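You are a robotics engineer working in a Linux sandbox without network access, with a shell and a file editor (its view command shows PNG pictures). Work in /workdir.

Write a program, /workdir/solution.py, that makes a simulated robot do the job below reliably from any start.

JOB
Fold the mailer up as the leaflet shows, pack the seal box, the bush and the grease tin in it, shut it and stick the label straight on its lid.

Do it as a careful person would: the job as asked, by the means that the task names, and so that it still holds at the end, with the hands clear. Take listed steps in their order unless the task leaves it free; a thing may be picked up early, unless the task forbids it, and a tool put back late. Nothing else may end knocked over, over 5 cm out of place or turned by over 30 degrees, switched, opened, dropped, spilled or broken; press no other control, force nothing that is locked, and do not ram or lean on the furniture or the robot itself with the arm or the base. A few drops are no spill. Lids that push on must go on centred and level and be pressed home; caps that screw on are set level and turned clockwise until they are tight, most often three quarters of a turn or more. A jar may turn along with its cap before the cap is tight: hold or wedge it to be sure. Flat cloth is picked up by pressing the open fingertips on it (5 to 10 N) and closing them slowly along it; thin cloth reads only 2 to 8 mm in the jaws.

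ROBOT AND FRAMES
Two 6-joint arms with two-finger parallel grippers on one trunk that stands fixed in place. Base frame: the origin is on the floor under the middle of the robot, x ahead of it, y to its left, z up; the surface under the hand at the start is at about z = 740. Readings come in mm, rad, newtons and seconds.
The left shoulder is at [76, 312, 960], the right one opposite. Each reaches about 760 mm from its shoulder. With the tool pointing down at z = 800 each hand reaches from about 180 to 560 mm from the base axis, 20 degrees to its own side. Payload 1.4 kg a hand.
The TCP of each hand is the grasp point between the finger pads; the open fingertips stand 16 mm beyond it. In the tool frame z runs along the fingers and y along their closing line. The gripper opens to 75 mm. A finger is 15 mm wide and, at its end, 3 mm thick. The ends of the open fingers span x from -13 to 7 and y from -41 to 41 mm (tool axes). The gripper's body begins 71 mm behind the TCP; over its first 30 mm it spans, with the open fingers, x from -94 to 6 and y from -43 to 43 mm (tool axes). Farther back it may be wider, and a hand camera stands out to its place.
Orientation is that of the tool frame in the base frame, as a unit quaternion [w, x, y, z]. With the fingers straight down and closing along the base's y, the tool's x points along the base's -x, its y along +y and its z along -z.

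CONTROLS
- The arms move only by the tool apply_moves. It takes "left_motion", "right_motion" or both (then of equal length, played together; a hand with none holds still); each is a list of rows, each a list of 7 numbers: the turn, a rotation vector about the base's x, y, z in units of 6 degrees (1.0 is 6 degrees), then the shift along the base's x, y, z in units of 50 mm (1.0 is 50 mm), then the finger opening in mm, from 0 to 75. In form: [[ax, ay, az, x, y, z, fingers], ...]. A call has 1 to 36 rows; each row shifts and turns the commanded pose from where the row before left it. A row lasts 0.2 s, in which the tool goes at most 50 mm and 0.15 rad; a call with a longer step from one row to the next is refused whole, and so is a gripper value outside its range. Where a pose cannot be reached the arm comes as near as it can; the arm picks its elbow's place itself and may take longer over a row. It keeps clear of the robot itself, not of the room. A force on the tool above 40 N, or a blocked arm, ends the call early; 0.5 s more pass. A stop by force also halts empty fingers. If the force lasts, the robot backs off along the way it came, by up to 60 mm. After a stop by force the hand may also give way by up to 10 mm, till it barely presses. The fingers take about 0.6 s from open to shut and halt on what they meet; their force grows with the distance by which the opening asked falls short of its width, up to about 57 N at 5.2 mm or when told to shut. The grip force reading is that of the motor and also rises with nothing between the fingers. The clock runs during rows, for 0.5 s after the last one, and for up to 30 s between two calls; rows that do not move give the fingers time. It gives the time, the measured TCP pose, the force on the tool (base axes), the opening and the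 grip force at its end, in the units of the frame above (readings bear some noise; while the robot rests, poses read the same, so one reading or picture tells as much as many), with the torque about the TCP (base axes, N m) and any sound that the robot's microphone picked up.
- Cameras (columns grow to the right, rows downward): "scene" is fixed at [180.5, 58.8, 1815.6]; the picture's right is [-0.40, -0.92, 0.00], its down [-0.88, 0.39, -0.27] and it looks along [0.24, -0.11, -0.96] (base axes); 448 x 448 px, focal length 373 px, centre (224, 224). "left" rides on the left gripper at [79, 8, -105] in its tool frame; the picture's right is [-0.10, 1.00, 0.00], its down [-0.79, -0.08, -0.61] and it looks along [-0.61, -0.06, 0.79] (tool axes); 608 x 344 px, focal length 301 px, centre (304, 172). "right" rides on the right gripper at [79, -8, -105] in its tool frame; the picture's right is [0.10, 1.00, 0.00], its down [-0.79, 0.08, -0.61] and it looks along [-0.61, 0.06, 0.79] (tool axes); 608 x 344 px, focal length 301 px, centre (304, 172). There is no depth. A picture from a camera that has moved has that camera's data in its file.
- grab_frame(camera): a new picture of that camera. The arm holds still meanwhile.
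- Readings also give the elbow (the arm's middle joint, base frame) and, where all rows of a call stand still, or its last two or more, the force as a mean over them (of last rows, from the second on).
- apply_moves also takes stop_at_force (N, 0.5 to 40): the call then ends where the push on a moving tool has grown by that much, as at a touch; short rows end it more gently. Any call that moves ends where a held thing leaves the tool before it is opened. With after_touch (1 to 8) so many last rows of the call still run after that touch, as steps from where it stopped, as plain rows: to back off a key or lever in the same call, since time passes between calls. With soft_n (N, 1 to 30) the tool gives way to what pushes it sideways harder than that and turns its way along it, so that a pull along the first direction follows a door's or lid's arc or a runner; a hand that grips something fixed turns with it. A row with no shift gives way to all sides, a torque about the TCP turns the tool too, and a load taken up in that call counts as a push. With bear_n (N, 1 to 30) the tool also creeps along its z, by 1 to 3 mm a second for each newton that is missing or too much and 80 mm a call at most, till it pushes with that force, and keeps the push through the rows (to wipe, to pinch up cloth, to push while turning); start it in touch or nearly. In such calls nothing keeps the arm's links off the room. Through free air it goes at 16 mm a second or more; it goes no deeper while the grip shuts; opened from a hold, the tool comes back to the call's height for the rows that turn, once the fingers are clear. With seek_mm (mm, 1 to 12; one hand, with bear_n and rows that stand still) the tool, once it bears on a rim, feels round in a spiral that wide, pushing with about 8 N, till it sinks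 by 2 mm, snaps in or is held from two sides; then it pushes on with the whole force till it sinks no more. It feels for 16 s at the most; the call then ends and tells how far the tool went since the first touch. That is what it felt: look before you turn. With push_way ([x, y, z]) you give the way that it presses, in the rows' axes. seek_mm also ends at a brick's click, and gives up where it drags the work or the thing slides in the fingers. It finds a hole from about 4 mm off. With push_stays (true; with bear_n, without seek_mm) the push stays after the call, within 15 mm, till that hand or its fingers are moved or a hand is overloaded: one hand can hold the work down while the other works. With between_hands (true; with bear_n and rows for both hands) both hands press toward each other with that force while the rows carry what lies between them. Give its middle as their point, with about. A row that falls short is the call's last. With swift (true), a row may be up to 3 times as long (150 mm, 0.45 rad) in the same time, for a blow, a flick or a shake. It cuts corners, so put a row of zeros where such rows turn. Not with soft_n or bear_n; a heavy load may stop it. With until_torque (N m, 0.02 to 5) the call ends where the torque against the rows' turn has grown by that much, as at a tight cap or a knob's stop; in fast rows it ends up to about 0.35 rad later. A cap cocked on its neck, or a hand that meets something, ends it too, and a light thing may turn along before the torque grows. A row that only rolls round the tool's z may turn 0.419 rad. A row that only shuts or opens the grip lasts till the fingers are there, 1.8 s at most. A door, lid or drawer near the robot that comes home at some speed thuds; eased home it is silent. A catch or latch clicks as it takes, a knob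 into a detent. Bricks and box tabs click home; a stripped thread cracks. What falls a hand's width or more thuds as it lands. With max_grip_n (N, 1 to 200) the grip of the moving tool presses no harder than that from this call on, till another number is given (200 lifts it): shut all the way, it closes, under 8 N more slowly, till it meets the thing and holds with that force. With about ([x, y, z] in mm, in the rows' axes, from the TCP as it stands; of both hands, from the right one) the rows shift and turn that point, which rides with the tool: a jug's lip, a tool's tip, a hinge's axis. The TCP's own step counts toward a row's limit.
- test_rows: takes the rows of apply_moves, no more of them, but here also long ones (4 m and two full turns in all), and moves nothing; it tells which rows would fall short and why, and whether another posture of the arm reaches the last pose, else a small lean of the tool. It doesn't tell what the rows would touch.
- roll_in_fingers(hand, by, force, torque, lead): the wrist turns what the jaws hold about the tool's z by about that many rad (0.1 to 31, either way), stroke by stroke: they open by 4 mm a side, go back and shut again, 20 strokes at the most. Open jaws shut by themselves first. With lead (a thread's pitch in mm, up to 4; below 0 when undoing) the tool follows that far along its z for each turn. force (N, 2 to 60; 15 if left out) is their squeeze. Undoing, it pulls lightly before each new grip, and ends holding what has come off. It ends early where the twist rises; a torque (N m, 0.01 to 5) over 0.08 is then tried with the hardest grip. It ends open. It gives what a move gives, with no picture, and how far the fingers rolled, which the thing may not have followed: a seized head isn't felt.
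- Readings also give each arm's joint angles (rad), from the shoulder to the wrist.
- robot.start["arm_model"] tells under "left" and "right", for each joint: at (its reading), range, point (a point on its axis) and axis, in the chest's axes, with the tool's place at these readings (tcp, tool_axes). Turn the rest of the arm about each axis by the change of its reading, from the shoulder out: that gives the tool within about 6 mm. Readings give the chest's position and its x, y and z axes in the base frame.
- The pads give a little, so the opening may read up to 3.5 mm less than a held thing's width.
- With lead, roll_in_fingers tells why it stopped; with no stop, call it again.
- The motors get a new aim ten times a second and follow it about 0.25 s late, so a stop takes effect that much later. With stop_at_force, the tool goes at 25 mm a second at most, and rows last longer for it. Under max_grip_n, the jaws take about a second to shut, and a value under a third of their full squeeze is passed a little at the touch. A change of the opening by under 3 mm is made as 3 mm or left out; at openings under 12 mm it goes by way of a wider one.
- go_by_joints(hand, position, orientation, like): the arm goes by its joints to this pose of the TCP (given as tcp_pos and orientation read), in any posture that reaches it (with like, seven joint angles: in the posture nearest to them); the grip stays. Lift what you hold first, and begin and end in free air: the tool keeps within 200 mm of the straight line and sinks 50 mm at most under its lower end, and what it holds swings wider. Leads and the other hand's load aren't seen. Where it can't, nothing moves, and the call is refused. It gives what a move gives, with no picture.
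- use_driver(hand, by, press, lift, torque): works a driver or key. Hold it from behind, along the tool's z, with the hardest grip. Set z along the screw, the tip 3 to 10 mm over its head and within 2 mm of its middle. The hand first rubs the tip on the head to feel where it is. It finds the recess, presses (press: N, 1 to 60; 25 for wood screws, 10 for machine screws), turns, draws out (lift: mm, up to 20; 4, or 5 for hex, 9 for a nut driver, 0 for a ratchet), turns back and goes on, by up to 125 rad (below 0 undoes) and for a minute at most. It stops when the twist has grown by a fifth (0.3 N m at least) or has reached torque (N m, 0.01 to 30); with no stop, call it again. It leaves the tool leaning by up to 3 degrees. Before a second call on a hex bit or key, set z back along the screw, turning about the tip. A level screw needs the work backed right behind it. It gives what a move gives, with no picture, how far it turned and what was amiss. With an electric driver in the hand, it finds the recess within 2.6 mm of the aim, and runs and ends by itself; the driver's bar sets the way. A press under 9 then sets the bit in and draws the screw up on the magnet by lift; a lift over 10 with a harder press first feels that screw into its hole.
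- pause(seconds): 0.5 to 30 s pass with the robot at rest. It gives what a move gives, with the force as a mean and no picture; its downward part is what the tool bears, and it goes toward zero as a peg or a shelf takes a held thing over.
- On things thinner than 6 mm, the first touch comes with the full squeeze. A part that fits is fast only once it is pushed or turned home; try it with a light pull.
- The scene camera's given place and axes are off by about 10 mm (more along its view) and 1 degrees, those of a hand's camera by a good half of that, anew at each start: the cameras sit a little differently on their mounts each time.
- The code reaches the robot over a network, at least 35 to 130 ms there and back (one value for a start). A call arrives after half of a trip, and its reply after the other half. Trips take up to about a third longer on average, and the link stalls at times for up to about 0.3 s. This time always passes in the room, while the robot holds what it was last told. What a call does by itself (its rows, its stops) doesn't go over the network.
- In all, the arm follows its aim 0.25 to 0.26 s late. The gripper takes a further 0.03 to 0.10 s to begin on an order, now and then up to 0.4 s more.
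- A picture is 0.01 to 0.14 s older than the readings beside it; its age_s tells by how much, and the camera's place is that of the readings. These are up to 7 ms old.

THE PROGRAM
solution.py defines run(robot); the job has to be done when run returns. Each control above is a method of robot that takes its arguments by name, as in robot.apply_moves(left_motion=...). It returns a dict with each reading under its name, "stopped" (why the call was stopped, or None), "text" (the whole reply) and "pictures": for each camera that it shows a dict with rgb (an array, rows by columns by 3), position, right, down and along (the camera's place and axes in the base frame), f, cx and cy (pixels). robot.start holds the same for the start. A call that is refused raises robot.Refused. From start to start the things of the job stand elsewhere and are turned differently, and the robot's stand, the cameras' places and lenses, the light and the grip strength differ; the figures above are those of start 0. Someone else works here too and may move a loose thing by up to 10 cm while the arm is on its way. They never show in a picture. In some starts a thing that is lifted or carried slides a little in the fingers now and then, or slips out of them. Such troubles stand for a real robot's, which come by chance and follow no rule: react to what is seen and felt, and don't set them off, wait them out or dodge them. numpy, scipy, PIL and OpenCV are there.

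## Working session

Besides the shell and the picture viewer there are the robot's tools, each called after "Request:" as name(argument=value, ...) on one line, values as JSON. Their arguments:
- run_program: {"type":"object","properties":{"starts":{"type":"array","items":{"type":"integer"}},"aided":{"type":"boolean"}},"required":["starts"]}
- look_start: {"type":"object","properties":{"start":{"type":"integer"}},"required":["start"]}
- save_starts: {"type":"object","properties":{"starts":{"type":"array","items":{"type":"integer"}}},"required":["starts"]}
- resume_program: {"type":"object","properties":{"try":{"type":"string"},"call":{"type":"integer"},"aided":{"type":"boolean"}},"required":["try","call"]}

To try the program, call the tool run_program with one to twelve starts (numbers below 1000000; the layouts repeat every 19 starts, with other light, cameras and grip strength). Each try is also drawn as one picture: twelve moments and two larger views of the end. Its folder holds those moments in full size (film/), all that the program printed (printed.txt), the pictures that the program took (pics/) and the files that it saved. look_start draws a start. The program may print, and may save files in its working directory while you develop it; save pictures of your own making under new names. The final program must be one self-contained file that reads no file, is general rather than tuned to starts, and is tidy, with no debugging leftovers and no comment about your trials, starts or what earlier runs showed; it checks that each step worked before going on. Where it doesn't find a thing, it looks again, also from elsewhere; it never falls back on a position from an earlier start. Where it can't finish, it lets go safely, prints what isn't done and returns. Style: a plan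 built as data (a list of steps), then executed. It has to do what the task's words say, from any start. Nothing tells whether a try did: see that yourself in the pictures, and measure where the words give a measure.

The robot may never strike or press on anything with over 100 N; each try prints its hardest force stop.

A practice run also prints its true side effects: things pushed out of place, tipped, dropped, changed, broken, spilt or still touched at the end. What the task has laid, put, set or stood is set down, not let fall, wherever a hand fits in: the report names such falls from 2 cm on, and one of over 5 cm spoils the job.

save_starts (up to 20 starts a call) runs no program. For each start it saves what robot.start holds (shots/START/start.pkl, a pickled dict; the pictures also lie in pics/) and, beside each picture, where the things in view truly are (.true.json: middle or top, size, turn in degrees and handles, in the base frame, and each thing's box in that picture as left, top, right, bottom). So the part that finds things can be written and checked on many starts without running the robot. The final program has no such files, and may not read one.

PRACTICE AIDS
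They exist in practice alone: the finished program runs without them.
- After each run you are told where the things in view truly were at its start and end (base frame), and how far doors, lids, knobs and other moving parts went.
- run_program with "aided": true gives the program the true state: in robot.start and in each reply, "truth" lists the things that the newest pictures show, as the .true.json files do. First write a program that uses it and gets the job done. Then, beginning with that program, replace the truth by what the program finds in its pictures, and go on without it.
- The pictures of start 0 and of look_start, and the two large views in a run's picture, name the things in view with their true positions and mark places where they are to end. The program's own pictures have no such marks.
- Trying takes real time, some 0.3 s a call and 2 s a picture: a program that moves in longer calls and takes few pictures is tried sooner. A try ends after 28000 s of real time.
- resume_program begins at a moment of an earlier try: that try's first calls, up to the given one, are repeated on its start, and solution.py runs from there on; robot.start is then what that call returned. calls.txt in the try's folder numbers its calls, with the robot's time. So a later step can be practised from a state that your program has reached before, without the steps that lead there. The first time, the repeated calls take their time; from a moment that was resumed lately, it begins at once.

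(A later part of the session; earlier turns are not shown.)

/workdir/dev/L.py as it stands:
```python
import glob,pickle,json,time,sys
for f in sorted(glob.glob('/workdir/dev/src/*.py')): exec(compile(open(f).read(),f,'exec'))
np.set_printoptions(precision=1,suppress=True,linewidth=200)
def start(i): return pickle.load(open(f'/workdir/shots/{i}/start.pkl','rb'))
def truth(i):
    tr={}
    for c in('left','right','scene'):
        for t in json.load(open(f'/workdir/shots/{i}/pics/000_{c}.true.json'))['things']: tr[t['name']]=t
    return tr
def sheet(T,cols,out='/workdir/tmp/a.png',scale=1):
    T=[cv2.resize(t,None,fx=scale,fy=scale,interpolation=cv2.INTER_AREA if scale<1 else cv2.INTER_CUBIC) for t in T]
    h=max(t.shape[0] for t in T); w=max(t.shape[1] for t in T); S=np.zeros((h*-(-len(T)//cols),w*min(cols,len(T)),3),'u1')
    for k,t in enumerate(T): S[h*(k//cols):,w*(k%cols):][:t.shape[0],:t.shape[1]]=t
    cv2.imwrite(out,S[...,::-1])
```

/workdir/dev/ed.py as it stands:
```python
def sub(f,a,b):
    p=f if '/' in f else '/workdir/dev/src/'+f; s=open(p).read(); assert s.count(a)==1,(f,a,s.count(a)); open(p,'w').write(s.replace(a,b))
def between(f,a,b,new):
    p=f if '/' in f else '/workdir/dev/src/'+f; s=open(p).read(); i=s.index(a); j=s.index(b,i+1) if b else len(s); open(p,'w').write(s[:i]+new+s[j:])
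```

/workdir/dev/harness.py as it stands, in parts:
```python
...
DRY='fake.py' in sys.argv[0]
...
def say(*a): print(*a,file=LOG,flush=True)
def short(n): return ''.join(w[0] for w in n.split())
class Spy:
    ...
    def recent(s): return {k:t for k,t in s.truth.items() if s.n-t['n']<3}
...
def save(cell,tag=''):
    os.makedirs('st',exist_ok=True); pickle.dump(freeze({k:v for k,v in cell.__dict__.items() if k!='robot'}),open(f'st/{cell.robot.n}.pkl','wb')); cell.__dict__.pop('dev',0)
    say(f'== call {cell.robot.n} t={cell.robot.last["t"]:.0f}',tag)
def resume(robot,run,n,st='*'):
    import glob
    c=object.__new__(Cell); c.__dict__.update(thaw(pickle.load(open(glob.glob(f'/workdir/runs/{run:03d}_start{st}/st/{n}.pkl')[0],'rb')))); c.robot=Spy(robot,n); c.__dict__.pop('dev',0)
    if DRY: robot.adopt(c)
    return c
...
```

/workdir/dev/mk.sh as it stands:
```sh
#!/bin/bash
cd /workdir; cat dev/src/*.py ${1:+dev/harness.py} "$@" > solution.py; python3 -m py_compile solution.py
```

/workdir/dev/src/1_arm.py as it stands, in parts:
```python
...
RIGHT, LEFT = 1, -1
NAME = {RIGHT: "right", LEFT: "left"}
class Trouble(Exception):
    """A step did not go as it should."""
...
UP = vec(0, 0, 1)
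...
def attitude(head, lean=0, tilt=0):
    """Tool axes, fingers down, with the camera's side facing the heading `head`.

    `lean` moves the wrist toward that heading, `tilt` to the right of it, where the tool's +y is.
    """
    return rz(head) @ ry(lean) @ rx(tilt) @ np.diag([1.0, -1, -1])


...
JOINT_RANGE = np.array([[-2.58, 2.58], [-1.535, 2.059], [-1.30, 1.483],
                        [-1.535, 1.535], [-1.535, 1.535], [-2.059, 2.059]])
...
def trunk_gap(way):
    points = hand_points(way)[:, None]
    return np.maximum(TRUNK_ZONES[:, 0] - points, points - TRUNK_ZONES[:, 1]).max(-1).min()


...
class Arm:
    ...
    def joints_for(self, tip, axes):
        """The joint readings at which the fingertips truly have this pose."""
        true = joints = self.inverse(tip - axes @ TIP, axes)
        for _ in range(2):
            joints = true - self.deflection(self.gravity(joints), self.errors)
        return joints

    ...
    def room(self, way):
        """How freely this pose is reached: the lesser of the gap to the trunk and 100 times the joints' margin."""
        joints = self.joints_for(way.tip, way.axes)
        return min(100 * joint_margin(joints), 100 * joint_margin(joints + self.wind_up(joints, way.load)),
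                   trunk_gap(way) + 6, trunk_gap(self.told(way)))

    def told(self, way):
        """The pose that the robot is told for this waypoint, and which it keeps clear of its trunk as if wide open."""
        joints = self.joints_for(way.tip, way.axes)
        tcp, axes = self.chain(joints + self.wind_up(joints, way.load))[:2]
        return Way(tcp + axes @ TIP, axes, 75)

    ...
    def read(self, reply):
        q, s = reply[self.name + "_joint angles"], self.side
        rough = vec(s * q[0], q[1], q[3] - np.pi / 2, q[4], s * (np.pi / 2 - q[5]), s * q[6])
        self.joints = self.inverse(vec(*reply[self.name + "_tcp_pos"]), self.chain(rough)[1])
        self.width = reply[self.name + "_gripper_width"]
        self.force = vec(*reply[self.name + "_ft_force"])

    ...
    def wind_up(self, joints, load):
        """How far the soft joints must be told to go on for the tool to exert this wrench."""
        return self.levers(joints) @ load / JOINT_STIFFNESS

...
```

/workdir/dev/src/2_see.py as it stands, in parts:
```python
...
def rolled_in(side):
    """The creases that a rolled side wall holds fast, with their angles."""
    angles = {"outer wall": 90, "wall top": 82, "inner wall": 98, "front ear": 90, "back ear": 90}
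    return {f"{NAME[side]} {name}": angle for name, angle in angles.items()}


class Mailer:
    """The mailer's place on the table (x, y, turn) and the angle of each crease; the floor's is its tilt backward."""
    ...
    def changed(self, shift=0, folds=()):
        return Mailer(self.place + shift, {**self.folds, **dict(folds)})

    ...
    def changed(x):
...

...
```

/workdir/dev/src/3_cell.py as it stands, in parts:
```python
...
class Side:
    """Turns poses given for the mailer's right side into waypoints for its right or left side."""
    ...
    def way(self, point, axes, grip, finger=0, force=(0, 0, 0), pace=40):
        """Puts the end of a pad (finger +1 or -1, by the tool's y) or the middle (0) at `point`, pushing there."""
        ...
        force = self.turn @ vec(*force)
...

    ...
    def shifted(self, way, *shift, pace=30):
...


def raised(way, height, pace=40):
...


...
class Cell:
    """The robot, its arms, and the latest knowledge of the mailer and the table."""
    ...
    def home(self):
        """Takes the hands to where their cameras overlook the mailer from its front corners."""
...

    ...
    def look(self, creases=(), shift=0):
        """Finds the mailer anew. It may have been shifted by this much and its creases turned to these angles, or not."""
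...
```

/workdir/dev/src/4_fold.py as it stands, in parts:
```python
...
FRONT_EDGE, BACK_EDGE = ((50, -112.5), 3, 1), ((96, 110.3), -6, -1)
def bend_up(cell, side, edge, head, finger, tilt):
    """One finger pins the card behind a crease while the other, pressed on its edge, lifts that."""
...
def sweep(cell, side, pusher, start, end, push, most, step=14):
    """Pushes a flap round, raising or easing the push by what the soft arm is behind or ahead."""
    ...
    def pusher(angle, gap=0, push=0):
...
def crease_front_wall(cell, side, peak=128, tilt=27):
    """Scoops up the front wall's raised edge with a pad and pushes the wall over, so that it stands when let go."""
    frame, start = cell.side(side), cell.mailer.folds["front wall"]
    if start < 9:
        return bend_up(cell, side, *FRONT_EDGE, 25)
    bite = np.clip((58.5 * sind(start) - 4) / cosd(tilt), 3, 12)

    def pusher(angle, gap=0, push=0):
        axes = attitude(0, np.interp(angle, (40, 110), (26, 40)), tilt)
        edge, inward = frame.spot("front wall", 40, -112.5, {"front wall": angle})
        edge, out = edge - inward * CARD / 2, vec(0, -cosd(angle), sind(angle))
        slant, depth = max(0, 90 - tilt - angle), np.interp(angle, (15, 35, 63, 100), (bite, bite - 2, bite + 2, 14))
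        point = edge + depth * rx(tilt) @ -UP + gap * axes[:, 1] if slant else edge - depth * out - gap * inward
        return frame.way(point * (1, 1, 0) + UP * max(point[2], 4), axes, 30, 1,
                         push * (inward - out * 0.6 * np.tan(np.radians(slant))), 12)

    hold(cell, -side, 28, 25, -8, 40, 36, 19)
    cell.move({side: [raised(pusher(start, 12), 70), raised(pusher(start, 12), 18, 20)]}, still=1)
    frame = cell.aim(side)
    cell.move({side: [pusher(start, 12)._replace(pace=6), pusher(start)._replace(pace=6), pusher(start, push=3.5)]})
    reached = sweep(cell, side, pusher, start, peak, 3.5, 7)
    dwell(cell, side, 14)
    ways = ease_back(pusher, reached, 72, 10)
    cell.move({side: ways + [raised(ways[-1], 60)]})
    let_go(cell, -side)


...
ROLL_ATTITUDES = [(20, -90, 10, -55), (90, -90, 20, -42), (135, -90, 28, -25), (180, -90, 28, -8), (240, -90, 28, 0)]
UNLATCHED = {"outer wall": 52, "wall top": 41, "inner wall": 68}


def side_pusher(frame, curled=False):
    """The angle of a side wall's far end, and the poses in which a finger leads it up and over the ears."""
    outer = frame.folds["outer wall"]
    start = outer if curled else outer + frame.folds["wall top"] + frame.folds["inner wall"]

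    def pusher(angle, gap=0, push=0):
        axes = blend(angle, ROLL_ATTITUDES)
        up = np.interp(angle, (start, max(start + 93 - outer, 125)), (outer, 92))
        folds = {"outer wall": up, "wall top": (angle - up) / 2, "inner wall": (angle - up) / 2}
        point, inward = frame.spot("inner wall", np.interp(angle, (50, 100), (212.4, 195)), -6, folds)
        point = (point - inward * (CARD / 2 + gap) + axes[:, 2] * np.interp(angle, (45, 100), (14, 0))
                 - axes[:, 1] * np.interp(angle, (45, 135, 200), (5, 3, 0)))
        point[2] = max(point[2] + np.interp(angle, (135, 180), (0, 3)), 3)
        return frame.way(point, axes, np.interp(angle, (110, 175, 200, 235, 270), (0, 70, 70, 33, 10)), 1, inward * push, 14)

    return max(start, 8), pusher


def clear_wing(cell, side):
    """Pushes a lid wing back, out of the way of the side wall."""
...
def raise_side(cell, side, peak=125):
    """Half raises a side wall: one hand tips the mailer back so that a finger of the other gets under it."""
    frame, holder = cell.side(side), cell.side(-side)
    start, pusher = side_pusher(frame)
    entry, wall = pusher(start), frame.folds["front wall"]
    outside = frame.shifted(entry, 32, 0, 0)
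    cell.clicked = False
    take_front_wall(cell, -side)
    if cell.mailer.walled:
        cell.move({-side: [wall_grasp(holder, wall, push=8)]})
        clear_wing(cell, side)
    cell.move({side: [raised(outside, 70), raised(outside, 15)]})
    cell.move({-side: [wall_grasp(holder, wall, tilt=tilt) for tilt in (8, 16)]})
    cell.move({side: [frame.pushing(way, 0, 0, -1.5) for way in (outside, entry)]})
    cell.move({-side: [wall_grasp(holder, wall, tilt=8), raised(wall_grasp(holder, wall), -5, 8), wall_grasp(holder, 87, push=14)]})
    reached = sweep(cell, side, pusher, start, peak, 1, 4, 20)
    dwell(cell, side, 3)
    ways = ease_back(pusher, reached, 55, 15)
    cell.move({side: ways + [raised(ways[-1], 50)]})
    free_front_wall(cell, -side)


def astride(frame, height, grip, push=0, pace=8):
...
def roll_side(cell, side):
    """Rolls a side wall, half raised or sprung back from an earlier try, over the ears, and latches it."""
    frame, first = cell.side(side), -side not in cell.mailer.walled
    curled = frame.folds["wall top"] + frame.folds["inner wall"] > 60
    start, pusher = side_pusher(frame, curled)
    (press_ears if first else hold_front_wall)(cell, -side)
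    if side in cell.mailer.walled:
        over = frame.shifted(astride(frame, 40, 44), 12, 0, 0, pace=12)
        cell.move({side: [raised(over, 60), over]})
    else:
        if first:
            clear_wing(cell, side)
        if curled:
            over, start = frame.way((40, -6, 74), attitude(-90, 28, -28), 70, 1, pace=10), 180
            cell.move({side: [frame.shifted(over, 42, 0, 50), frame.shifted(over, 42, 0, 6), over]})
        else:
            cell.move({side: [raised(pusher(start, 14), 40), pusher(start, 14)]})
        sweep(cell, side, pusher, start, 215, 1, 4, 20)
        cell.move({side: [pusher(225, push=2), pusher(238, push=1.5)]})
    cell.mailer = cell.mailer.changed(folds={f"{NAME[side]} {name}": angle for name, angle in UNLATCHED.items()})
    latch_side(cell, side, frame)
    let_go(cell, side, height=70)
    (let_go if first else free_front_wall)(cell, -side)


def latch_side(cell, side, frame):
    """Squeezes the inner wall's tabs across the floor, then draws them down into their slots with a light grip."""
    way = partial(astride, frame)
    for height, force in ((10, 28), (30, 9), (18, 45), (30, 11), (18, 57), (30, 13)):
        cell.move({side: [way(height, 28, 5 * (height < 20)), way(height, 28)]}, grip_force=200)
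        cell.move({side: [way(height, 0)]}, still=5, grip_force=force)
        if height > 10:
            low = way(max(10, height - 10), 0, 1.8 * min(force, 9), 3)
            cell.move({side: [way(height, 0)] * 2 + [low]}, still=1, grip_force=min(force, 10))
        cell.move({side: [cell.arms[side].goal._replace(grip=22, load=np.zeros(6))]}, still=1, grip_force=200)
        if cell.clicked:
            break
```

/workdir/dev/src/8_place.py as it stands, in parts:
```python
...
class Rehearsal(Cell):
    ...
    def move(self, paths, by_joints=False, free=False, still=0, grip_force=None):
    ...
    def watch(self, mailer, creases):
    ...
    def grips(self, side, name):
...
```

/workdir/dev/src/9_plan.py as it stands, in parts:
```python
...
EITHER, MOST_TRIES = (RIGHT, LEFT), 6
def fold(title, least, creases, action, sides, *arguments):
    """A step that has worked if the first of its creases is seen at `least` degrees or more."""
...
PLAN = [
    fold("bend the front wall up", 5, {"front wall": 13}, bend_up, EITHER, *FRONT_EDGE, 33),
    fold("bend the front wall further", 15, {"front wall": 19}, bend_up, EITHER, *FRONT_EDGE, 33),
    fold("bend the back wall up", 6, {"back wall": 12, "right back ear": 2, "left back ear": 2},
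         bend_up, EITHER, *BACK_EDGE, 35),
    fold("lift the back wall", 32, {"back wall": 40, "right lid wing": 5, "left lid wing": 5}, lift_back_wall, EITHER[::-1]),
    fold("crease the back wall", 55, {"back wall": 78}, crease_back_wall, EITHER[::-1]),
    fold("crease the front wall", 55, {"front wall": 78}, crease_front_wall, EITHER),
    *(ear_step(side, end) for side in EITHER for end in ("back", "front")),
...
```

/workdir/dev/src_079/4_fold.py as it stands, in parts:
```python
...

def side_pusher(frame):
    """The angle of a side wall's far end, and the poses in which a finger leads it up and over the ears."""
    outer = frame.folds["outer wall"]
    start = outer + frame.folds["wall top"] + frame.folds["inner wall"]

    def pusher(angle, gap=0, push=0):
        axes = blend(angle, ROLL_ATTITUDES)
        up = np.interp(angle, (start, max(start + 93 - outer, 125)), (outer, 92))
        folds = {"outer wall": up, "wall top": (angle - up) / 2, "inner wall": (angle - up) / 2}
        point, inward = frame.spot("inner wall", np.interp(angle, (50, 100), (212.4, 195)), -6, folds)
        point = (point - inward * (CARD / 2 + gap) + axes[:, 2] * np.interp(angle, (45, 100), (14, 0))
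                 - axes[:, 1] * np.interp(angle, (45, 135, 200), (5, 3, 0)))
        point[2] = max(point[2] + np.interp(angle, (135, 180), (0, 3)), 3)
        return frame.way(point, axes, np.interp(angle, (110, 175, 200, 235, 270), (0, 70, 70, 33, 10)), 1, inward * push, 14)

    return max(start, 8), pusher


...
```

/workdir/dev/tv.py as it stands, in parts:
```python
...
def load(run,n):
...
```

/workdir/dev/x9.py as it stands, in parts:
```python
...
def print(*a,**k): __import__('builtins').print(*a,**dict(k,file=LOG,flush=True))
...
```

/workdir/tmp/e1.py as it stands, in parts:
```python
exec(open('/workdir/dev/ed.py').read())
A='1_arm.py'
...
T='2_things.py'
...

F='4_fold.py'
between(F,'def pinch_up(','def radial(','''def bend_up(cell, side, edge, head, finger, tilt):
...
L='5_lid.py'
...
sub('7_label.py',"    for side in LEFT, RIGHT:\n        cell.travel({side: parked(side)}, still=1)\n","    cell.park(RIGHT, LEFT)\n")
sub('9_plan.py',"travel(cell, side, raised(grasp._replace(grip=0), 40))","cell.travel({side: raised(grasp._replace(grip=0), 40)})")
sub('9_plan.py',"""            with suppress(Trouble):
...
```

```bash
cd /workdir; head -16 tmp/dry/13.txt | cut -c1-150; head -8 tmp/dry/17.txt | cut -c1-150;  head -8 tmp/dry/0.txt | cut -c1-150; python3 -c "
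import pickle; print(pickle.load(open('dev/room.pkl','rb')))"; grep -E "slide|==" tmp/dry/8.txt | cut -c1-100
```

```text
-- 13
== call 49 t=60 ready
   60 aside seal box [537. 340. -95.] [360. 460. 205.]
   71 aside grease tin [ 421.  273. -163.] [480. 520. 205.]
   82 aside bush [351. 343. 130.] [340. 580. 205.]
   82 slide [260.  97. -83.] [366. 125. -96.]
   95 go (-1,) [-24, -4]
== call 102 t=153 bend the front wall up ok
   103 go (-1,) [-23, -4]
== call 110 t=174 bend the front wall further ok
   110 slide [365. 126. -97.] [318. 125. -90.]
   123 go (1,) [1, 1]
== call 130 t=210 bend the back wall up ok
   131 go (-1,) [6, 6]
== call 139 t=238 lift the back wall ok
   139 slide [321. 124. -89.] [366. 140. -66.]
-- 17
== call 49 t=63 ready
   60 aside seal box [272. 205. -20.] [300. 480. 180.]
   71 aside grease tin [419. 224. 143.] [500. 500. 205.]
   82 aside bush [360. 298.  92.] [400. 580. 205.]
   82 slide [281. -40. -58.] [306. 110. -90.]
   95 go (1,) [-4, -4]
== call 102 t=159 bend the front wall up ok
-- 0
== call 49 t=67 ready
   60 aside seal box [540. 325. 172.] [380. 400. 205.]
   71 aside grease tin [518. 163.  98.] [520. 440. 205.]
   82 aside bush [264. 166. 145.] [440. 520. 205.]
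   82 slide [ 348.  -16. -110.] [ 354.   35. -114.]
   95 go (-1,) [-4, 6]
== call 102 t=160 bend the front wall up ok
{0: (np.float64(165.0), np.float64(641.0)), 1: (np.float64(226.0), np.float64(849.4)), 2: (np.float64(226.0), np.float64(596.8000000000005)), 3: (np.float64(168.0), np.float64(695.4)), 4: (np.float64(287.0), np.float64(784.0)), 5: (np.float64(285.0), np.float64(790.0)), 6: (np.float64(166.0), np.float64(666.4)), 7: (np.float64(183.0), np.float64(631.0)), 8: (np.float64(179.0), np.float64(694.0)), 9: (np.float64(213.0), np.float64(714.0)), 10: (np.float64(263.0), np.float64(735.0)), 11: (np.float64(191.0), np.float64(644.0)), 12: (np.float64(160.0), np.float64(728.4)), 13: (np.float64(236.8), np.float64(585.0)), 14: (np.float64(172.0), np.float64(753.4)), 15: (np.float64(190.0), np.float64(651.0)), 16: (np.float64(196.0), np.float64(665.0)), 17: (np.float64(188.0), np.float64(597.0)), 18: (np.float64(179.0), np.float64(640.0))}
== call 49 t=64 ready
   60 slide [282. 119. -96.] [390. 155. -84.]
== call 80 t=119 bend the front wall up ok
== call 88 t=140 bend the front wall further ok
== call 96 t=161 bend the back wall up ok
   96 slide [395. 156. -85.] [342. 110. -90.]
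== call 117 t=204 lift the back wall ok
== call 129 t=244 crease the back wall ok
   140 slide [338. 110. -90.] [402. 155. -90.]
== call 167 t=317 crease the front wall ok
   167 slide [400. 154. -91.] [366. 200. -84.]
== call 194 t=365 fold the right back ear in ok
== call 209 t=394 fold the right front ear in ok
   209 slide [372. 197. -85.] [ 342.  -55. -102.]
== call 236 t=444 fold the left back ear in ok
== call 251 t=473 fold the left front ear in ok
   251 slide [ 339.  -55. -103.] [ 390.   80. -102.]
== call 281 t=527 raise the right outer wall ok
   281 slide [ 391.   85. -100.] [ 426.  110. -102.]
== call 326 t=606 roll the right inner wall in ok
   326 slide [ 433.  108. -101.] [450.  95. -90.]
== call 355 t=664 raise the left outer wall ok
== call 375 t=695 roll the left inner wall in ok
== call 389 t=725 pack the seal box ok
== call 403 t=754 pack the grease tin ok
== call 417 t=781 pack the bush ok
== call 447 t=837 fold the right lid wing in ok
   447 slide [446.  88. -92.] [450.  80. -78.]
== call 486 t=911 fold the left lid wing in ok
== call 506 t=947 fold the tuck flap in ok
== call 535 t=993 shut the lid ok
== call 565 t=1067 stick the label on ok
```

```bash
cd /workdir; cat > tmp/t.py <<'EOF'
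exec(open('/workdir/dev/L.py').read())
class R: start=start(17)
c=Cell(R)
for place in (306,110,-90),(306,0,-90),(306,110,-110),(366,125,-96):
  m=Mailer(place)
  for side in 1,-1:
    fr=Side(m,side); out=[]
    for lean in 3,:
      for tilt in 0,20,24,28,33:
        w=fr.way((50,-45,3),attitude(3,lean,-tilt),66,-1,-25*UP); a=c.arms[side]; q=a.joints_for(w.tip,w.axes); q2=q+a.wind_up(q,w.load)
        mm=np.minimum(np.minimum(q,q2)-JOINT_RANGE[:,0],JOINT_RANGE[:,1]-np.maximum(q,q2)); out.append((tilt,int(a.room(w)),int(mm.argmin()),int(trunk_gap(a.told(w))),int(a.room(raised(fr.way((50,-45,17),attitude(3,lean,-.8*tilt),75,-1),60)))))
    print(place,side,out)
EOF
python3 tmp/t.py
```

```text
(306, 110, -90) 1 [(0, -15, 3, -15, 9), (20, 19, 3, 19, 23), (24, 27, 3, 27, 25), (28, 28, 3, 37, 21), (33, 15, 3, 47, 12)]
(306, 110, -90) -1 [(0, -29, 2, -29, 11), (20, 24, 3, 24, 24), (24, 35, 3, 35, 25), (28, 41, 3, 44, 27), (33, 44, 3, 56, 29)]
(306, 0, -90) 1 [(0, -23, 2, -23, 10), (20, 20, 3, 20, 24), (24, 30, 3, 30, 25), (28, 39, 3, 39, 27), (33, 41, 3, 50, 29)]
(306, 0, -90) -1 [(0, -23, 2, -23, 10), (20, 20, 3, 20, 24), (24, 30, 3, 30, 25), (28, 39, 3, 39, 27), (33, 41, 3, 50, 29)]
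(306, 110, -110) 1 [(0, -18, 3, -18, 1), (20, 11, 3, 11, 10), (24, 19, 3, 19, 12), (28, 26, 3, 26, 13), (33, 30, 3, 36, 15)]
(306, 110, -110) -1 [(0, -34, 2, -34, 15), (20, 17, 5, 17, 35), (24, 29, 5, 29, 38), (28, 41, 3, 41, 39), (33, 42, 3, 55, 31)]
(366, 125, -96) 1 [(0, 28, 3, 28, 47), (20, 18, 3, 71, 14), (24, 8, 3, 79, 5), (28, -11, 3, 87, -6), (33, -17, 3, 89, -24)]
(366, 125, -96) -1 [(0, 12, 2, 12, 56), (20, 65, 3, 76, 49), (24, 55, 3, 89, 42), (28, 45, 3, 101, 35), (33, 33, 3, 115, 26)]
```

```bash
cd /workdir; cat > tmp/e2.py <<'EOF'
exec(open('/workdir/dev/ed.py').read())
N='9_plan.py'
sub(N,'''    fold("bend the front wall up", 5, {"front wall": 13}, bend_up, EITHER, *FRONT_EDGE, 33),
    fold("bend the front wall further", 15, {"front wall": 19}, bend_up, EITHER, *FRONT_EDGE, 33),
''','')
sub(N,'''    fold("crease the front wall"''','''    fold("bend the front wall up", 6, {"front wall": 11}, bend_up, EITHER, *FRONT_EDGE, 26),
    fold("bend the front wall further", 14, {"front wall": 17}, bend_up, EITHER, *FRONT_EDGE, 26),
    fold("crease the front wall"''')
sub('4_fold.py',"""    if start < 9:
        return bend_up(cell, side, *FRONT_EDGE, 25)
""","")
EOF
python3 tmp/e2.py; dev/mk.sh dev/x9.py; time OMP_NUM_THREADS=1 FAST=1 N=4 dev/dryall.sh 13 17 2 7 4 10
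```

```text
13 slides 6 aside 3 == call 532 t=1009 stick the label on ok rooms 1 3 17 26 27 19 31 26 28 25 22 34 24 63 72 70 70 31 49 30 36 39
17 slides 6 aside 3 == call 534 t=1018 stick the label on ok rooms 21 16 25 27 27 31 31 33 42 29 25 38 23 66 76 81 76 26 51 35 30 26
2 slides 6 aside 2 == call 523 t=998 stick the label on ok rooms 11 14 28 26 27 31 31 29 24 21 16 21 28 35 75 75 73 16 49 33 39 39
7 slides 11 aside 3 == call 587 t=1100 stick the label on ok rooms 31 21 21 36 36 31 14 21 23 11 10 26 29 31 86 74 76 20 38 25 34 25
4 slides 4 aside 1 == call 486 t=937 stick the label on ok rooms 41 49 20 27 26 63 43 38 23 22 46 31 47 68 76 75 64 36 51 39 45 31
10 slides 5 aside 1 == call 499 t=957 stick the label on ok rooms 39 41 21 23 23 27 32 39 39 17 26 52 30 66 95 95 76 31 53 35 23 25
real	2m3.740s
user	3m34.044s
sys	0m12.221s
```

```bash
cd /workdir; sed -i "s/c.robot=Spy(robot,n); c.__dict__.pop('dev',0)/c.robot=Spy(robot,n); c.views=[]; c.__dict__.setdefault('failures',[])/; s/if k!='robot'}),open(f'st/if k not in('robot','views')}),open(f'st/" dev/harness.py
cat >> dev/x9.py <<'EOF'
_w=Cell.watch
def loud_watch(c,m,cr):
    r=_w(c,m,cr); T=c.robot.recent(); say('  ',c.robot.n,'watch',*[f"{short(k)}={T.get('mailer '+k,{}).get('now',-99):.1f}/{r.folds[k]:.1f}" for k in cr[:2]],'w',*[round(a.width) for a in c.arms.values()]); return r
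Cell.watch=loud_watch
_route=route
def route(c,s,g):
    t=time.time(); r=_route(c,s,g)
    if len(r)>1 and not DRY: say('  ',c.robot.n,'detour',NAME[s][0],len(r)-1,sys._getframe(3).f_code.co_name,round(time.time()-t,1))
    return r
EOF
cat > dev/x10.py <<'EOF'
@guard
def run(robot):
    global latch_side
    c=resume(robot,74,424,6); c.home(); keep_=latch_side; latch_side=lambda c,s,f:c.move({s:[astride(f,30,40)]})
    st=[s for s in PLAN if s.title.startswith('roll the right')][0]
    roll_side(c,RIGHT); c.look(st.creases); say(st.check(c)); latch_side=keep_; c.home()
    roll_side(c,RIGHT); c.look(st.creases); say(st.check(c))
EOF
dev/mk.sh dev/x9.py dev/x10.py
```

```text
(no output)
```

Request:
resume_program(try="runs/074_start6", call=424, aided=true)

```text
start 6: the program ran to its end; ended at 994 s after 90 calls; force stops 0; side effects: none; picture: runs/080_start6/film.png
truly, at the start (base frame, mm): mailer middle [253.0, -95.0, 741.0], turned -60.0 degrees; seal box middle [448.0, 298.0, 748.0], turned 79.0 degrees; mailer inside top [257.0, -93.0, 743.0], turned -60.0 degrees; bush middle [199.0, 301.0, 749.0], turned -67.0 degrees; grease tin middle [327.0, 217.0, 749.0], turned -26.0 degrees; label middle [356.0, -367.0, 815.0], turned -59.0 degrees; mailer back wall middle [326.0, -53.0, 741.0], turned to -0.0 degrees (shut 90.0, open 0.0); mailer right back ear middle [380.0, -151.0, 741.0], turned to 0.0 degrees (shut 90.0, open 0.0); mailer right outer wall middle [313.0, -199.0, 741.0], turned to -0.0 degrees (shut 90.0, open 0.0); mailer right wall top middle [329.0, -228.0, 741.0], turned to 0.0 degrees (shut 90.0, open 0.0); mailer front wall middle [181.0, -136.0, 741.0], turned to 0.0 degrees (shut 90.0, open 0.0);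 mailer right front ear middle [237.0, -232.0, 741.0], turned to -0.0 degrees (shut 90.0, open 0.0); mailer right inner wall middle [345.0, -256.0, 741.0], turned to 0.0 degrees (shut 90.0, open 0.0); mailer right lid wing middle [447.0, -100.0, 741.0], turned to 0.0 degrees (shut 90.0, open 0.0); mailer lid middle [397.0, -13.0, 741.0], turned to -0.0 degrees (shut 90.0, open 0.0); mailer left back ear middle [270.0, 43.0, 741.0], turned to 0.0 degrees (shut 90.0, open 0.0)
truly, at the end (base frame, mm): mailer middle [431.0, 128.0, 741.0], turned -88.0 degrees; mailer inside top [435.0, 128.0, 743.0], turned -88.0 degrees; bush middle [199.0, 301.0, 749.0], turned -67.0 degrees; grease tin middle [305.0, 485.0, 749.0], turned -42.0 degrees; label middle [356.0, -367.0, 815.0], turned -59.0 degrees; mailer right inner wall middle [436.0, 2.0, 823.0], turned to 11.6 degrees (shut 90.0, open 0.0); mailer right lid wing middle [509.0, 30.0, 852.0], turned to -2.3 degrees (shut 90.0, open 0.0); mailer left lid wing middle [500.0, 232.0, 852.0], turned to -0.0 degrees (shut 90.0, open 0.0); mailer right wall top middle [436.0, 0.0, 791.0], turned to 32.7 degrees (shut 90.0, open 0.0); mailer left front ear middle [387.0, 211.0, 776.0], turned to 95.7 degrees (shut 90.0, open 0.0); mailer right outer wall middle [436.0, 19.0, 765.0], turned to 51.2 degrees (shut 90.0, open 0.0); mailer left back ear middle [463.0, 214.0, 773.0], turned to 96.5 degrees (shut 90.0, open 0.0); mailer right back ear middle [470.0, 42.0, 773.0], turned to 89.2 degrees (shut 90.0, open 0.0); mailer right front ear middle [395.0, 38.0, 776.0], turned to 88.0 degrees (shut 90.0, open 0.0); mailer tuck flap middle [518.0, 132.0, 928.0], turned to -0.0 degrees (shut 90.0, open 0.0); mailer left wall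 top middle [425.0, 281.0, 742.0], turned to 0.7 degrees (shut 90.0, open 0.0)
truly, parts that move: mailer back wall turns from 90 (shut) to 0 (open) degrees: -0 at the start, -0 to 92.3 on the way, 82.3 at the end; mailer right back ear turns from 90 (shut) to 0 (open) degrees: 0 at the start, 0 to 93.2 on the way, 89.2 at the end; mailer right outer wall turns from 90 (shut) to 0 (open) degrees: -0 at the start, -0 to 90.5 on the way, 51.2 at the end; mailer right wall top turns from 90 (shut) to 0 (open) degrees: 0 at the start, 0 to 98.2 on the way, 32.7 at the end; mailer front wall turns from 90 (shut) to 0 (open) degrees: 0 at the start, 0 to 92.5 on the way, 71.7 at the end; mailer right front ear turns from 90 (shut) to 0 (open) degrees: -0 at the start, -0 to 93.9 on the way, 88 at the end; mailer right inner wall turns from 90 (shut) to 0 (open) degrees: 0 at the start, 0 to 51.1 on the way, 11.6 at the end; mailer right lid wing turns from 90 (shut) to 0 (open) degrees: 0 at the start, -3.3 to 11.3 on the way, -2.3 at the end
```

```bash
cd /workdir; cut -c1-220 runs/080_start6/log.txt
```

```text
   aim l [-3.1  3.4 -0.4] -0.1
   432 watch fw=86.5/86.2 bw=87.4/89.8 w 75 33
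   435 watch fw=88.9/88.2 bw=86.5/87.1 w 75 31
   438 watch fw=91.4/90.5 bw=89.6/90.0 w 75 26
   460 at [430 119 -84] err [-2.6  2.5  0.5] share 0.89 fw=-99/72 bw=-99/81 rfe=91/89 rbe=91/92 rlw=-2/-1 row=52/50 rwt=55/41 riw=21/53 BAD
False
   aim l [-3.7  2.8  0.4] -0.2
   468 watch fw=85.7/84.7 bw=83.4/87.3 w 75 34
   471 watch fw=91.8/90.6 bw=85.7/86.9 w 75 26
   474 watch fw=90.3/89.5 bw=87.2/87.8 w 75 26
   477 watch fw=89.2/88.6 bw=88.4/88.6 w 75 26
   514 at [431 128 -88] err [-3.7  2.1  0.8] share 0.85 fw=-99/72 bw=-99/80 rfe=88/88 rbe=89/90 rlw=-2/-2 row=51/49 rwt=33/41 riw=12/53 BAD
False
```

```bash
cd /workdir; cat > tmp/e2.py <<'EOF'
exec(open('/workdir/dev/ed.py').read())
sub('4_fold.py','"wall top": 41, "inner wall": 68}','"wall top": 43, "inner wall": 45}')
sub('4_fold.py','frame.folds["inner wall"] > 60','frame.folds["inner wall"] > 92')
EOF
python3 tmp/e2.py; cat > dev/x10.py <<'EOF'
@guard
def run(robot):
    c=resume(robot,74,424,6); c.home(); L=[(88,99),(90,90)]
    Cell.watch=lambda c,m,cr:m.changed(folds=zip(cr,L.pop(0)))
    st=[s for s in PLAN if s.title.startswith('roll the right')][0]
    roll_side(c,RIGHT); c.look(st.creases); say(st.check(c)); Cell.watch=loud_watch; c.home()
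    watch(c,['front wall','back wall']+list(rolled_in(RIGHT)),(RIGHT,LEFT))
    roll_side(c,RIGHT); Cell.move=traced2; c.look(st.creases); say(st.check(c))
EOF
dev/mk.sh dev/x9.py dev/x10.py
```

```text
(no output)
```

Request:
resume_program(try="runs/074_start6", call=424, aided=true)

```text
start 6: the program ran to its end; ended at 954 s after 91 calls; force stops 0; side effects: none; picture: runs/081_start6/film.png
truly, at the start (base frame, mm): mailer middle [253.0, -95.0, 741.0], turned -60.0 degrees; seal box middle [448.0, 298.0, 748.0], turned 79.0 degrees; mailer inside top [257.0, -93.0, 743.0], turned -60.0 degrees; bush middle [199.0, 301.0, 749.0], turned -67.0 degrees; grease tin middle [327.0, 217.0, 749.0], turned -26.0 degrees; label middle [356.0, -367.0, 815.0], turned -59.0 degrees; mailer back wall middle [326.0, -53.0, 741.0], turned to -0.0 degrees (shut 90.0, open 0.0); mailer right back ear middle [380.0, -151.0, 741.0], turned to 0.0 degrees (shut 90.0, open 0.0); mailer right outer wall middle [313.0, -199.0, 741.0], turned to -0.0 degrees (shut 90.0, open 0.0); mailer right wall top middle [329.0, -228.0, 741.0], turned to 0.0 degrees (shut 90.0, open 0.0); mailer front wall middle [181.0, -136.0, 741.0], turned to 0.0 degrees (shut 90.0, open 0.0); mailer right front ear middle [237.0, -232.0, 741.0], turned to -0.0 degrees (shut 90.0, open 0.0); mailer right inner wall middle [345.0, -256.0, 741.0], turned to 0.0 degrees (shut 90.0, open 0.0); mailer right lid wing middle [447.0, -100.0, 741.0], turned to 0.0 degrees (shut 90.0, open 0.0); mailer lid middle [397.0, -13.0, 741.0], turned to -0.0 degrees (shut 90.0, open 0.0); mailer left back ear middle [270.0, 43.0, 741.0], turned to 0.0 degrees (shut 90.0, open 0.0)
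truly, at the end (base frame, mm): mailer middle [428.0, 122.0, 741.0], turned -83.0 degrees; seal box middle [577.0, 321.0, 748.0], turned 23.0 degrees; mailer inside top [432.0, 122.0, 743.0], turned -83.0 degrees; bush middle [199.0, 301.0, 749.0], turned -67.0 degrees; grease tin middle [305.0, 485.0, 749.0], turned -42.0 degrees; label middle [356.0, -367.0, 815.0], turned -59.0 degrees; mailer left lid wing middle [468.0, 229.0, 853.0], turned to -0.0 degrees (shut 90.0, open 0.0); mailer right lid wing middle [494.0, 28.0, 853.0], turned to -1.7 degrees (shut 90.0, open 0.0); mailer right wall top middle [439.0, 35.0, 801.0], turned to 81.0 degrees (shut 90.0, open 0.0); mailer tuck flap middle [480.0, 128.0, 931.0], turned to -0.0 degrees (shut 90.0, open 0.0); mailer right outer wall middle [440.0, 32.0, 771.0], turned to 89.6 degrees (shut 90.0, open 0.0); mailer right inner wall middle [439.0, 39.0, 773.0], turned to 98.2 degrees (shut 90.0, open 0.0); mailer right front ear middle [410.0, 31.0, 769.0], turned to 89.5 degrees (shut 90.0, open 0.0); mailer left front ear middle [388.0, 202.0, 769.0], turned to 96.0 degrees (shut 90.0, open 0.0); mailer right back ear middle [469.0, 39.0, 769.0], turned to 89.5 degrees (shut 90.0, open 0.0); mailer left back ear middle [447.0, 210.0, 769.0], turned to 96.7 degrees (shut 90.0, open 0.0)
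truly, parts that move: mailer back wall turns from 90 (shut) to 0 (open) degrees: -0 at the start, -0 to 91.1 on the way, 91 at the end; mailer right back ear turns from 90 (shut) to 0 (open) degrees: 0 at the start, 0 to 97.7 on the way, 89.5 at the end; mailer right outer wall turns from 90 (shut) to 0 (open) degrees: -0 at the start, -0 to 91 on the way, 89.6 at the end; mailer right wall top turns from 90 (shut) to 0 (open) degrees: 0 at the start, 0 to 90.1 on the way, 81 at the end; mailer front wall turns from 90 (shut) to 0 (open) degrees: 0 at the start, 0 to 91.3 on the way, 91.2 at the end; mailer right front ear turns from 90 (shut) to 0 (open) degrees: -0 at the start, -0 to 99.1 on the way, 89.5 at the end; mailer right inner wall turns from 90 (shut) to 0 (open) degrees: 0 at the start, 0 to 110.9 on the way, 98.2 at the end; mailer right lid wing turns from 90 (shut) to 0 (open) degrees: 0 at the start, -1.7 to 11.3 on the way, -1.7 at the end
```

```bash
cd /workdir; cut -c1-130 runs/081_start6/log.txt
```

```text
   aim l [-3.1  3.4 -0.4] -0.1
  !! 449 ['heard: click, click']
   459 at [429 120 -83] err [-1.8  2.  -0. ] share 0.91 fw=-99/87 bw=-99/87 rfe=90/90 rbe=90/90 rlw=-2/-1 row=90/90 rwt=81/82 riw=
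True
463 l [-71  -1 122] w 33 fw=87 bw=88 rwt=81 ([429.0, 120.0, 741.0], -83.0, 0)
466 l [-71   1  82] w 33 fw=87 bw=88 ([429.0, 120.0, 741.0], -83.0, 0)
   aim l [-0.3 -0.  -0.5] 0.3
470 l [-72   1  63] w 30 fw=87 bw=88 ([429.0, 120.0, 741.0], -83.0, 0)
473 l [-72   0  46] w 33 fw=87 bw=88 rwt=81 ([429.0, 121.0, 741.0], -83.0, 0)
   475 watch fw=87.2/86.8 bw=87.6/86.5 w 75 33
478 l [-72   0  44] w 27 fw=90 bw=90 rwt=81 ([429.0, 120.0, 741.0], -83.0, 0)
   480 watch fw=89.7/89.4 bw=89.5/87.7 w 75 27
483 l [-73  -1  44] w 27 fw=89 bw=90 rwt=81 ([429.0, 120.0, 741.0], -83.0, 0)
   485 watch fw=89.0/88.5 bw=90.5/88.6 w 75 27
488 l [-73  -1  42] w 21 fw=91 bw=91 rwt=81 ([429.0, 120.0, 741.0], -83.0, 0)
   490 watch fw=91.3/91.0 bw=90.8/88.9 w 75 21
493 r [81 -7 41] w 44 fw=91 bw=91 row=90 rwt=81 riw=98 rfe=90 ([429.0, 120.0, 741.0], -83.0, 0)
496 r [ 82 -12  10] w 28 fw=91 bw=91 row=90 rwt=81 riw=98 rfe=90 ([429.0, 120.0, 741.0], -83.0, 0)
499 r [85 -7  9] w 9 fw=91 bw=91 row=90 rwt=81 riw=99 rfe=90 ([429.0, 122.0, 741.0], -83.0, 0)
502 r [84 -7  9] w 22 fw=91 bw=91 row=90 rwt=81 riw=98 rfe=90 ([429.0, 122.0, 741.0], -83.0, 0)
505 r [86 -8 77] w 22 fw=91 bw=91 row=90 rwt=81 riw=98 rfe=90 ([429.0, 122.0, 741.0], -83.0, 0)
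508 l [-69  -1 113] w 22 fw=91 bw=91 row=90 rwt=81 riw=98 rfe=90 rbe=90 ([428.0, 122.0, 741.0], -83.0, 0)
   515 at [428 122 -83] err [-1.3  1.5  0.3] share 0.9 fw=-99/91 bw=-99/91 rfe=90/90 rbe=90/90 rlw=-2/-1 row=90/90 rwt=81/82 riw=9
True
```

```bash
cd /workdir; sed -i 's/L=\[(88,99),(90,90)\]/L=[(88,99),(88,99),(90,90)]/' dev/x10.py; dev/mk.sh dev/x9.py dev/x10.py
```

```text
(no output)
```

Request:
resume_program(try="runs/074_start6", call=424, aided=true)

```text
start 6: the program ran to its end; ended at 1040 s after 182 calls; force stops 0; side effects: none; picture: runs/082_start6/film.png
truly, at the start (base frame, mm): mailer middle [253.0, -95.0, 741.0], turned -60.0 degrees; seal box middle [448.0, 298.0, 748.0], turned 79.0 degrees; mailer inside top [257.0, -93.0, 743.0], turned -60.0 degrees; bush middle [199.0, 301.0, 749.0], turned -67.0 degrees; grease tin middle [327.0, 217.0, 749.0], turned -26.0 degrees; label middle [356.0, -367.0, 815.0], turned -59.0 degrees; mailer back wall middle [326.0, -53.0, 741.0], turned to -0.0 degrees (shut 90.0, open 0.0); mailer right back ear middle [380.0, -151.0, 741.0], turned to 0.0 degrees (shut 90.0, open 0.0); mailer right outer wall middle [313.0, -199.0, 741.0], turned to -0.0 degrees (shut 90.0, open 0.0); mailer right wall top middle [329.0, -228.0, 741.0], turned to 0.0 degrees (shut 90.0, open 0.0); mailer front wall middle [181.0, -136.0, 741.0], turned to 0.0 degrees (shut 90.0, open 0.0); mailer right front ear middle [237.0, -232.0, 741.0], turned to -0.0 degrees (shut 90.0, open 0.0); mailer right inner wall middle [345.0, -256.0, 741.0], turned to 0.0 degrees (shut 90.0, open 0.0); mailer right lid wing middle [447.0, -100.0, 741.0], turned to 0.0 degrees (shut 90.0, open 0.0);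 mailer lid middle [397.0, -13.0, 741.0], turned to -0.0 degrees (shut 90.0, open 0.0); mailer left back ear middle [270.0, 43.0, 741.0], turned to 0.0 degrees (shut 90.0, open 0.0)
truly, at the end (base frame, mm): mailer middle [432.0, 179.0, 741.0], turned -83.0 degrees; mailer inside top [436.0, 179.0, 743.0], turned -83.0 degrees; bush middle [199.0, 301.0, 749.0], turned -67.0 degrees; grease tin middle [305.0, 485.0, 749.0], turned -42.0 degrees; label middle [356.0, -367.0, 815.0], turned -59.0 degrees; mailer left lid wing middle [512.0, 291.0, 846.0], turned to -0.0 degrees (shut 90.0, open 0.0); mailer right inner wall middle [451.0, 32.0, 790.0], turned to 43.5 degrees (shut 90.0, open 0.0); mailer left front ear middle [372.0, 256.0, 778.0], turned to 96.1 degrees (shut 90.0, open 0.0); mailer left back ear middle [463.0, 268.0, 776.0], turned to 96.7 degrees (shut 90.0, open 0.0); mailer tuck flap middle [553.0, 194.0, 919.0], turned to -0.0 degrees (shut 90.0, open 0.0); mailer lid middle [525.0, 191.0, 846.0], turned to -0.2 degrees (shut 90.0, open 0.0); mailer right lid wing middle [539.0, 91.0, 846.0], turned to -1.8 degrees (shut 90.0, open 0.0); mailer right wall top middle [452.0, 30.0, 758.0], turned to 40.8 degrees (shut 90.0, open 0.0); mailer left outer wall middle [417.0, 298.0, 742.0], turned to 0.0 degrees (shut 90.0, open 0.0); mailer left inner wall middle [408.0, 363.0, 742.0], turned to 0.2 degrees (shut 90.0, open 0.0); mailer right front ear middle [395.0, 80.0, 778.0], turned to 75.4 degrees (shut 90.0, open 0.0)
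truly, parts that move: mailer back wall turns from 90 (shut) to 0 (open) degrees: -0 at the start, -0 to 90.5 on the way, 69.4 at the end; mailer right back ear turns from 90 (shut) to 0 (open) degrees: 0 at the start, 0 to 96.1 on the way, 93.5 at the end; mailer right outer wall turns from 90 (shut) to 0 (open) degrees: -0 at the start, -0.1 to 91.1 on the way, 13.6 at the end; mailer right wall top turns from 90 (shut) to 0 (open) degrees: 0 at the start, 0 to 76.7 on the way, 40.8 at the end; mailer front wall turns from 90 (shut) to 0 (open) degrees: 0 at the start, 0 to 92.5 on the way, 57.4 at the end; mailer right front ear turns from 90 (shut) to 0 (open) degrees: -0 at the start, -0 to 101.3 on the way, 75.4 at the end; mailer right inner wall turns from 90 (shut) to 0 (open) degrees: 0 at the start, 0 to 114.2 on the way, 43.5 at the end; mailer right lid wing turns from 90 (shut) to 0 (open) degrees: 0 at the start, -1.8 to 11.3 on the way, -1.8 at the end
```

```bash
cd /workdir; cut -c1-140 runs/082_start6/log.txt | sed 's/ (\[.*//'
```

```text
   aim l [-3.   3.7  0.1] -0.0
   476 at [430 122 -83] err [-2.5  1.8  0.3] share 0.87 fw=-99/72 bw=-99/81 rfe=89/90 rbe=88/92 rlw=4/5 row=52/63 rwt=42/43 riw=68/55 BAD
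False
480 l [-70  -5 131] w 51 fw=72 bw=82 riw=68
483 l [-70  -5  86] w 51 fw=72 bw=82
   aim l [-0.6 -0.7 -1.1] -0.3
487 l [-70  -6  67] w 51 fw=72 bw=82
490 l [-73  -1  48] w 35 fw=86 bw=81
   492 watch fw=85.6/85.0 bw=80.9/84.4 w 75 35
495 l [-74  -2  44] w 24 fw=92 bw=87 rfe=89
   497 watch fw=92.5/91.6 bw=86.6/86.3 w 75 24
500 l [-72  -4  44] w 23 fw=90 bw=89 rfe=89
   502 watch fw=90.5/89.8 bw=89.2/88.4 w 75 23
505 l [-72  -5  43] w 23 fw=90 bw=90 rfe=89
   507 watch fw=89.7/89.2 bw=90.3/89.5 w 75 23
510 r [177  17 129] w 0 fw=90 bw=90 row=52 rwt=41 riw=68
513 r [75  2 57] w 70 fw=90 bw=90 row=68 rwt=41 riw=68 rfe=89
516 r [88 -9 46] w 70 fw=90 bw=90 row=55 rwt=41 riw=68 rfe=89 rbe=88
519 r [89 -8 44] w 60 fw=90 bw=90 row=60 rwt=28 riw=84 rfe=89 rbe=88
522 r [95 -7 39] w 59 fw=90 bw=90 row=54 rwt=33 riw=88 rfe=94 rbe=94
525 r [94 -7 38] w 58 fw=90 bw=90 row=54 rwt=33 riw=88 rfe=95 rbe=94
528 r [96 -5 38] w 58 fw=90 bw=90 row=54 rwt=34 riw=86 rfe=91 rbe=94
531 r [96 -5 38] w 58 fw=90 bw=90 row=54 rwt=34 riw=87 rfe=90 rbe=94
534 r [88 -6 43] w 58 fw=90 bw=90 row=61 rwt=26 riw=87 rfe=90
537 r [99 -6 37] w 58 fw=90 bw=90 row=49 rwt=41 riw=81 rfe=87
  !! 538 ['stopped in row 6 (right hand): the held thing left the tool; the commanded pose is now the measured one']
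541 r [103 -19   6] w 50 fw=72 bw=83 row=47 rwt=42 riw=68 rfe=87 rbe=94
544 r [102 -14  11] w 50 fw=72 bw=83 row=48 rwt=37 riw=70 rfe=87 rbe=94
547 r [ 94 -13  14] w 50 fw=71 bw=84 row=54 rwt=34 riw=70 rfe=87 rbe=94
550 r [ 94 -12  14] w 50 fw=71 bw=84 row=51 rwt=34 riw=70 rfe=87 rbe=94
553 r [ 97 -17   4] w 50 fw=71 bw=84 row=46 rwt=41 riw=65 rfe=87 rbe=94
556 r [ 99 -14  14] w 41 fw=70 bw=84 row=45 rwt=45 riw=49 rfe=75 rbe=94
559 r [ 79 -12  31] w 34 fw=54 bw=82 row=46 rwt=31 riw=38 rfe=60 rbe=94
562 r [ 82 -11  29] w 34 fw=55 bw=82 row=44 rwt=31 riw=39 rfe=59 rbe=94
565 r [ 81 -16  13] w 35 fw=54 bw=81 row=35 rwt=51 riw=31 rfe=57 rbe=94
568 r [ 80 -10  24] w 34 fw=55 bw=81 row=38 rwt=47 riw=30 rfe=57 rbe=94
571 r [ 78 -11  25] w 34 fw=55 bw=81 row=39 rwt=47 riw=30 rfe=58 rbe=94
574 r [81 -9 24] w 34 fw=56 bw=81 row=38 rwt=47 riw=31 rfe=57 rbe=94
577 r [ 81 -14  12] w 34 fw=59 bw=80 row=28 rwt=58 riw=32 rfe=53 rbe=94
  !! 578 ['stopped in row 6 (right hand): the held thing left the tool; the commanded pose is now the measured one']
581 r [79  2 25] w 22 fw=58 bw=75 row=29 rwt=53 riw=30 rfe=75 rbe=94
584 r [79 -9 29] w 28 fw=56 bw=72 row=35 rwt=39 riw=41 rfe=75 rbe=94
587 r [81 -5 34] w 16 fw=55 bw=69 row=38 rwt=49 riw=18 rfe=75 rbe=94
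590 r [ 94 -15   4] w 15 fw=55 bw=70 row=-0 rwt=59 riw=43 rfe=75 rbe=94
593 r [ 96 -10  10] w 22 fw=55 bw=69 row=1 rwt=41 riw=44 rfe=75 rbe=94
596 r [93 -9 88] w 22 fw=55 bw=69 row=14 rwt=41 riw=44 rfe=75 rbe=94
599 l [-70   0 109] w 23 fw=57 bw=69 row=14 rwt=41 riw=44 rfe=75 rbe=94
   606 at [432 179 -83] err [-2.   1.7  0.6] share 0.82 fw=-99/58 bw=-99/69 rfe=75/75 rbe=-99/95 rlw=-2/-1 row=-99/52 rwt=41/43 riw=44/52 
False
```

```bash
cd /workdir; cat > tmp/e2.py <<'EOF'
exec(open('/workdir/dev/ed.py').read())
F='4_fold.py'
sub(F,'"wall top": 43, "inner wall": 45}','"wall top": 42, "inner wall": 62}')
sub(F,"def side_pusher(frame, curled=False):","def side_pusher(frame):")
sub(F,"start = outer if curled else outer +","start = outer +")
between(F,"    curled = frame.folds","    cell.mailer = cell.mailer.changed(folds={f",'''    start, pusher = side_pusher(frame)
    (press_ears if first else hold_front_wall)(cell, -side)
    if first and side not in cell.mailer.walled:
        clear_wing(cell, side)
    if side in cell.mailer.walled:
        over = frame.shifted(astride(frame, 40, 44), 12, 0, 0, pace=12)
        cell.move({side: [raised(over, 60), over]})
    elif frame.folds["wall top"] + frame.folds["inner wall"] > 85:
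        ways = [frame.way((91, -6, height), attitude(-90, 28, tilt), grip, -1, (-2.5, 0, -push), 9)
                for height, tilt, grip, push in ((44, -32, 66, 0), (38, 0, 45, 2), (27, 0, 30, 2))]
        cell.move({side: [frame.shifted(ways[0], 48, 0, 50), frame.shifted(ways[0], 48, 0, 0), *ways]})
    else:
        cell.move({side: [raised(pusher(start, 14), 40), pusher(start, 14)]})
        sweep(cell, side, pusher, start, 215, 1, 4, 20)
        cell.move({side: [pusher(225, push=2), pusher(238, push=1.5)]})
''')
sub(F,"""        if height > 10:
""","""        if cell.arms[side].width > 32 and cell.grips(side):
            raise Trouble("the inner wall has not gone over the ears")
        if height > 10:
""")
sub(F,"cell.arms[side].width > 32 and cell.grips(side)","32 < cell.arms[side].width < 64")
EOF
python3 tmp/e2.py; dev/mk.sh dev/x9.py dev/x10.py
```

```text
(no output)
```

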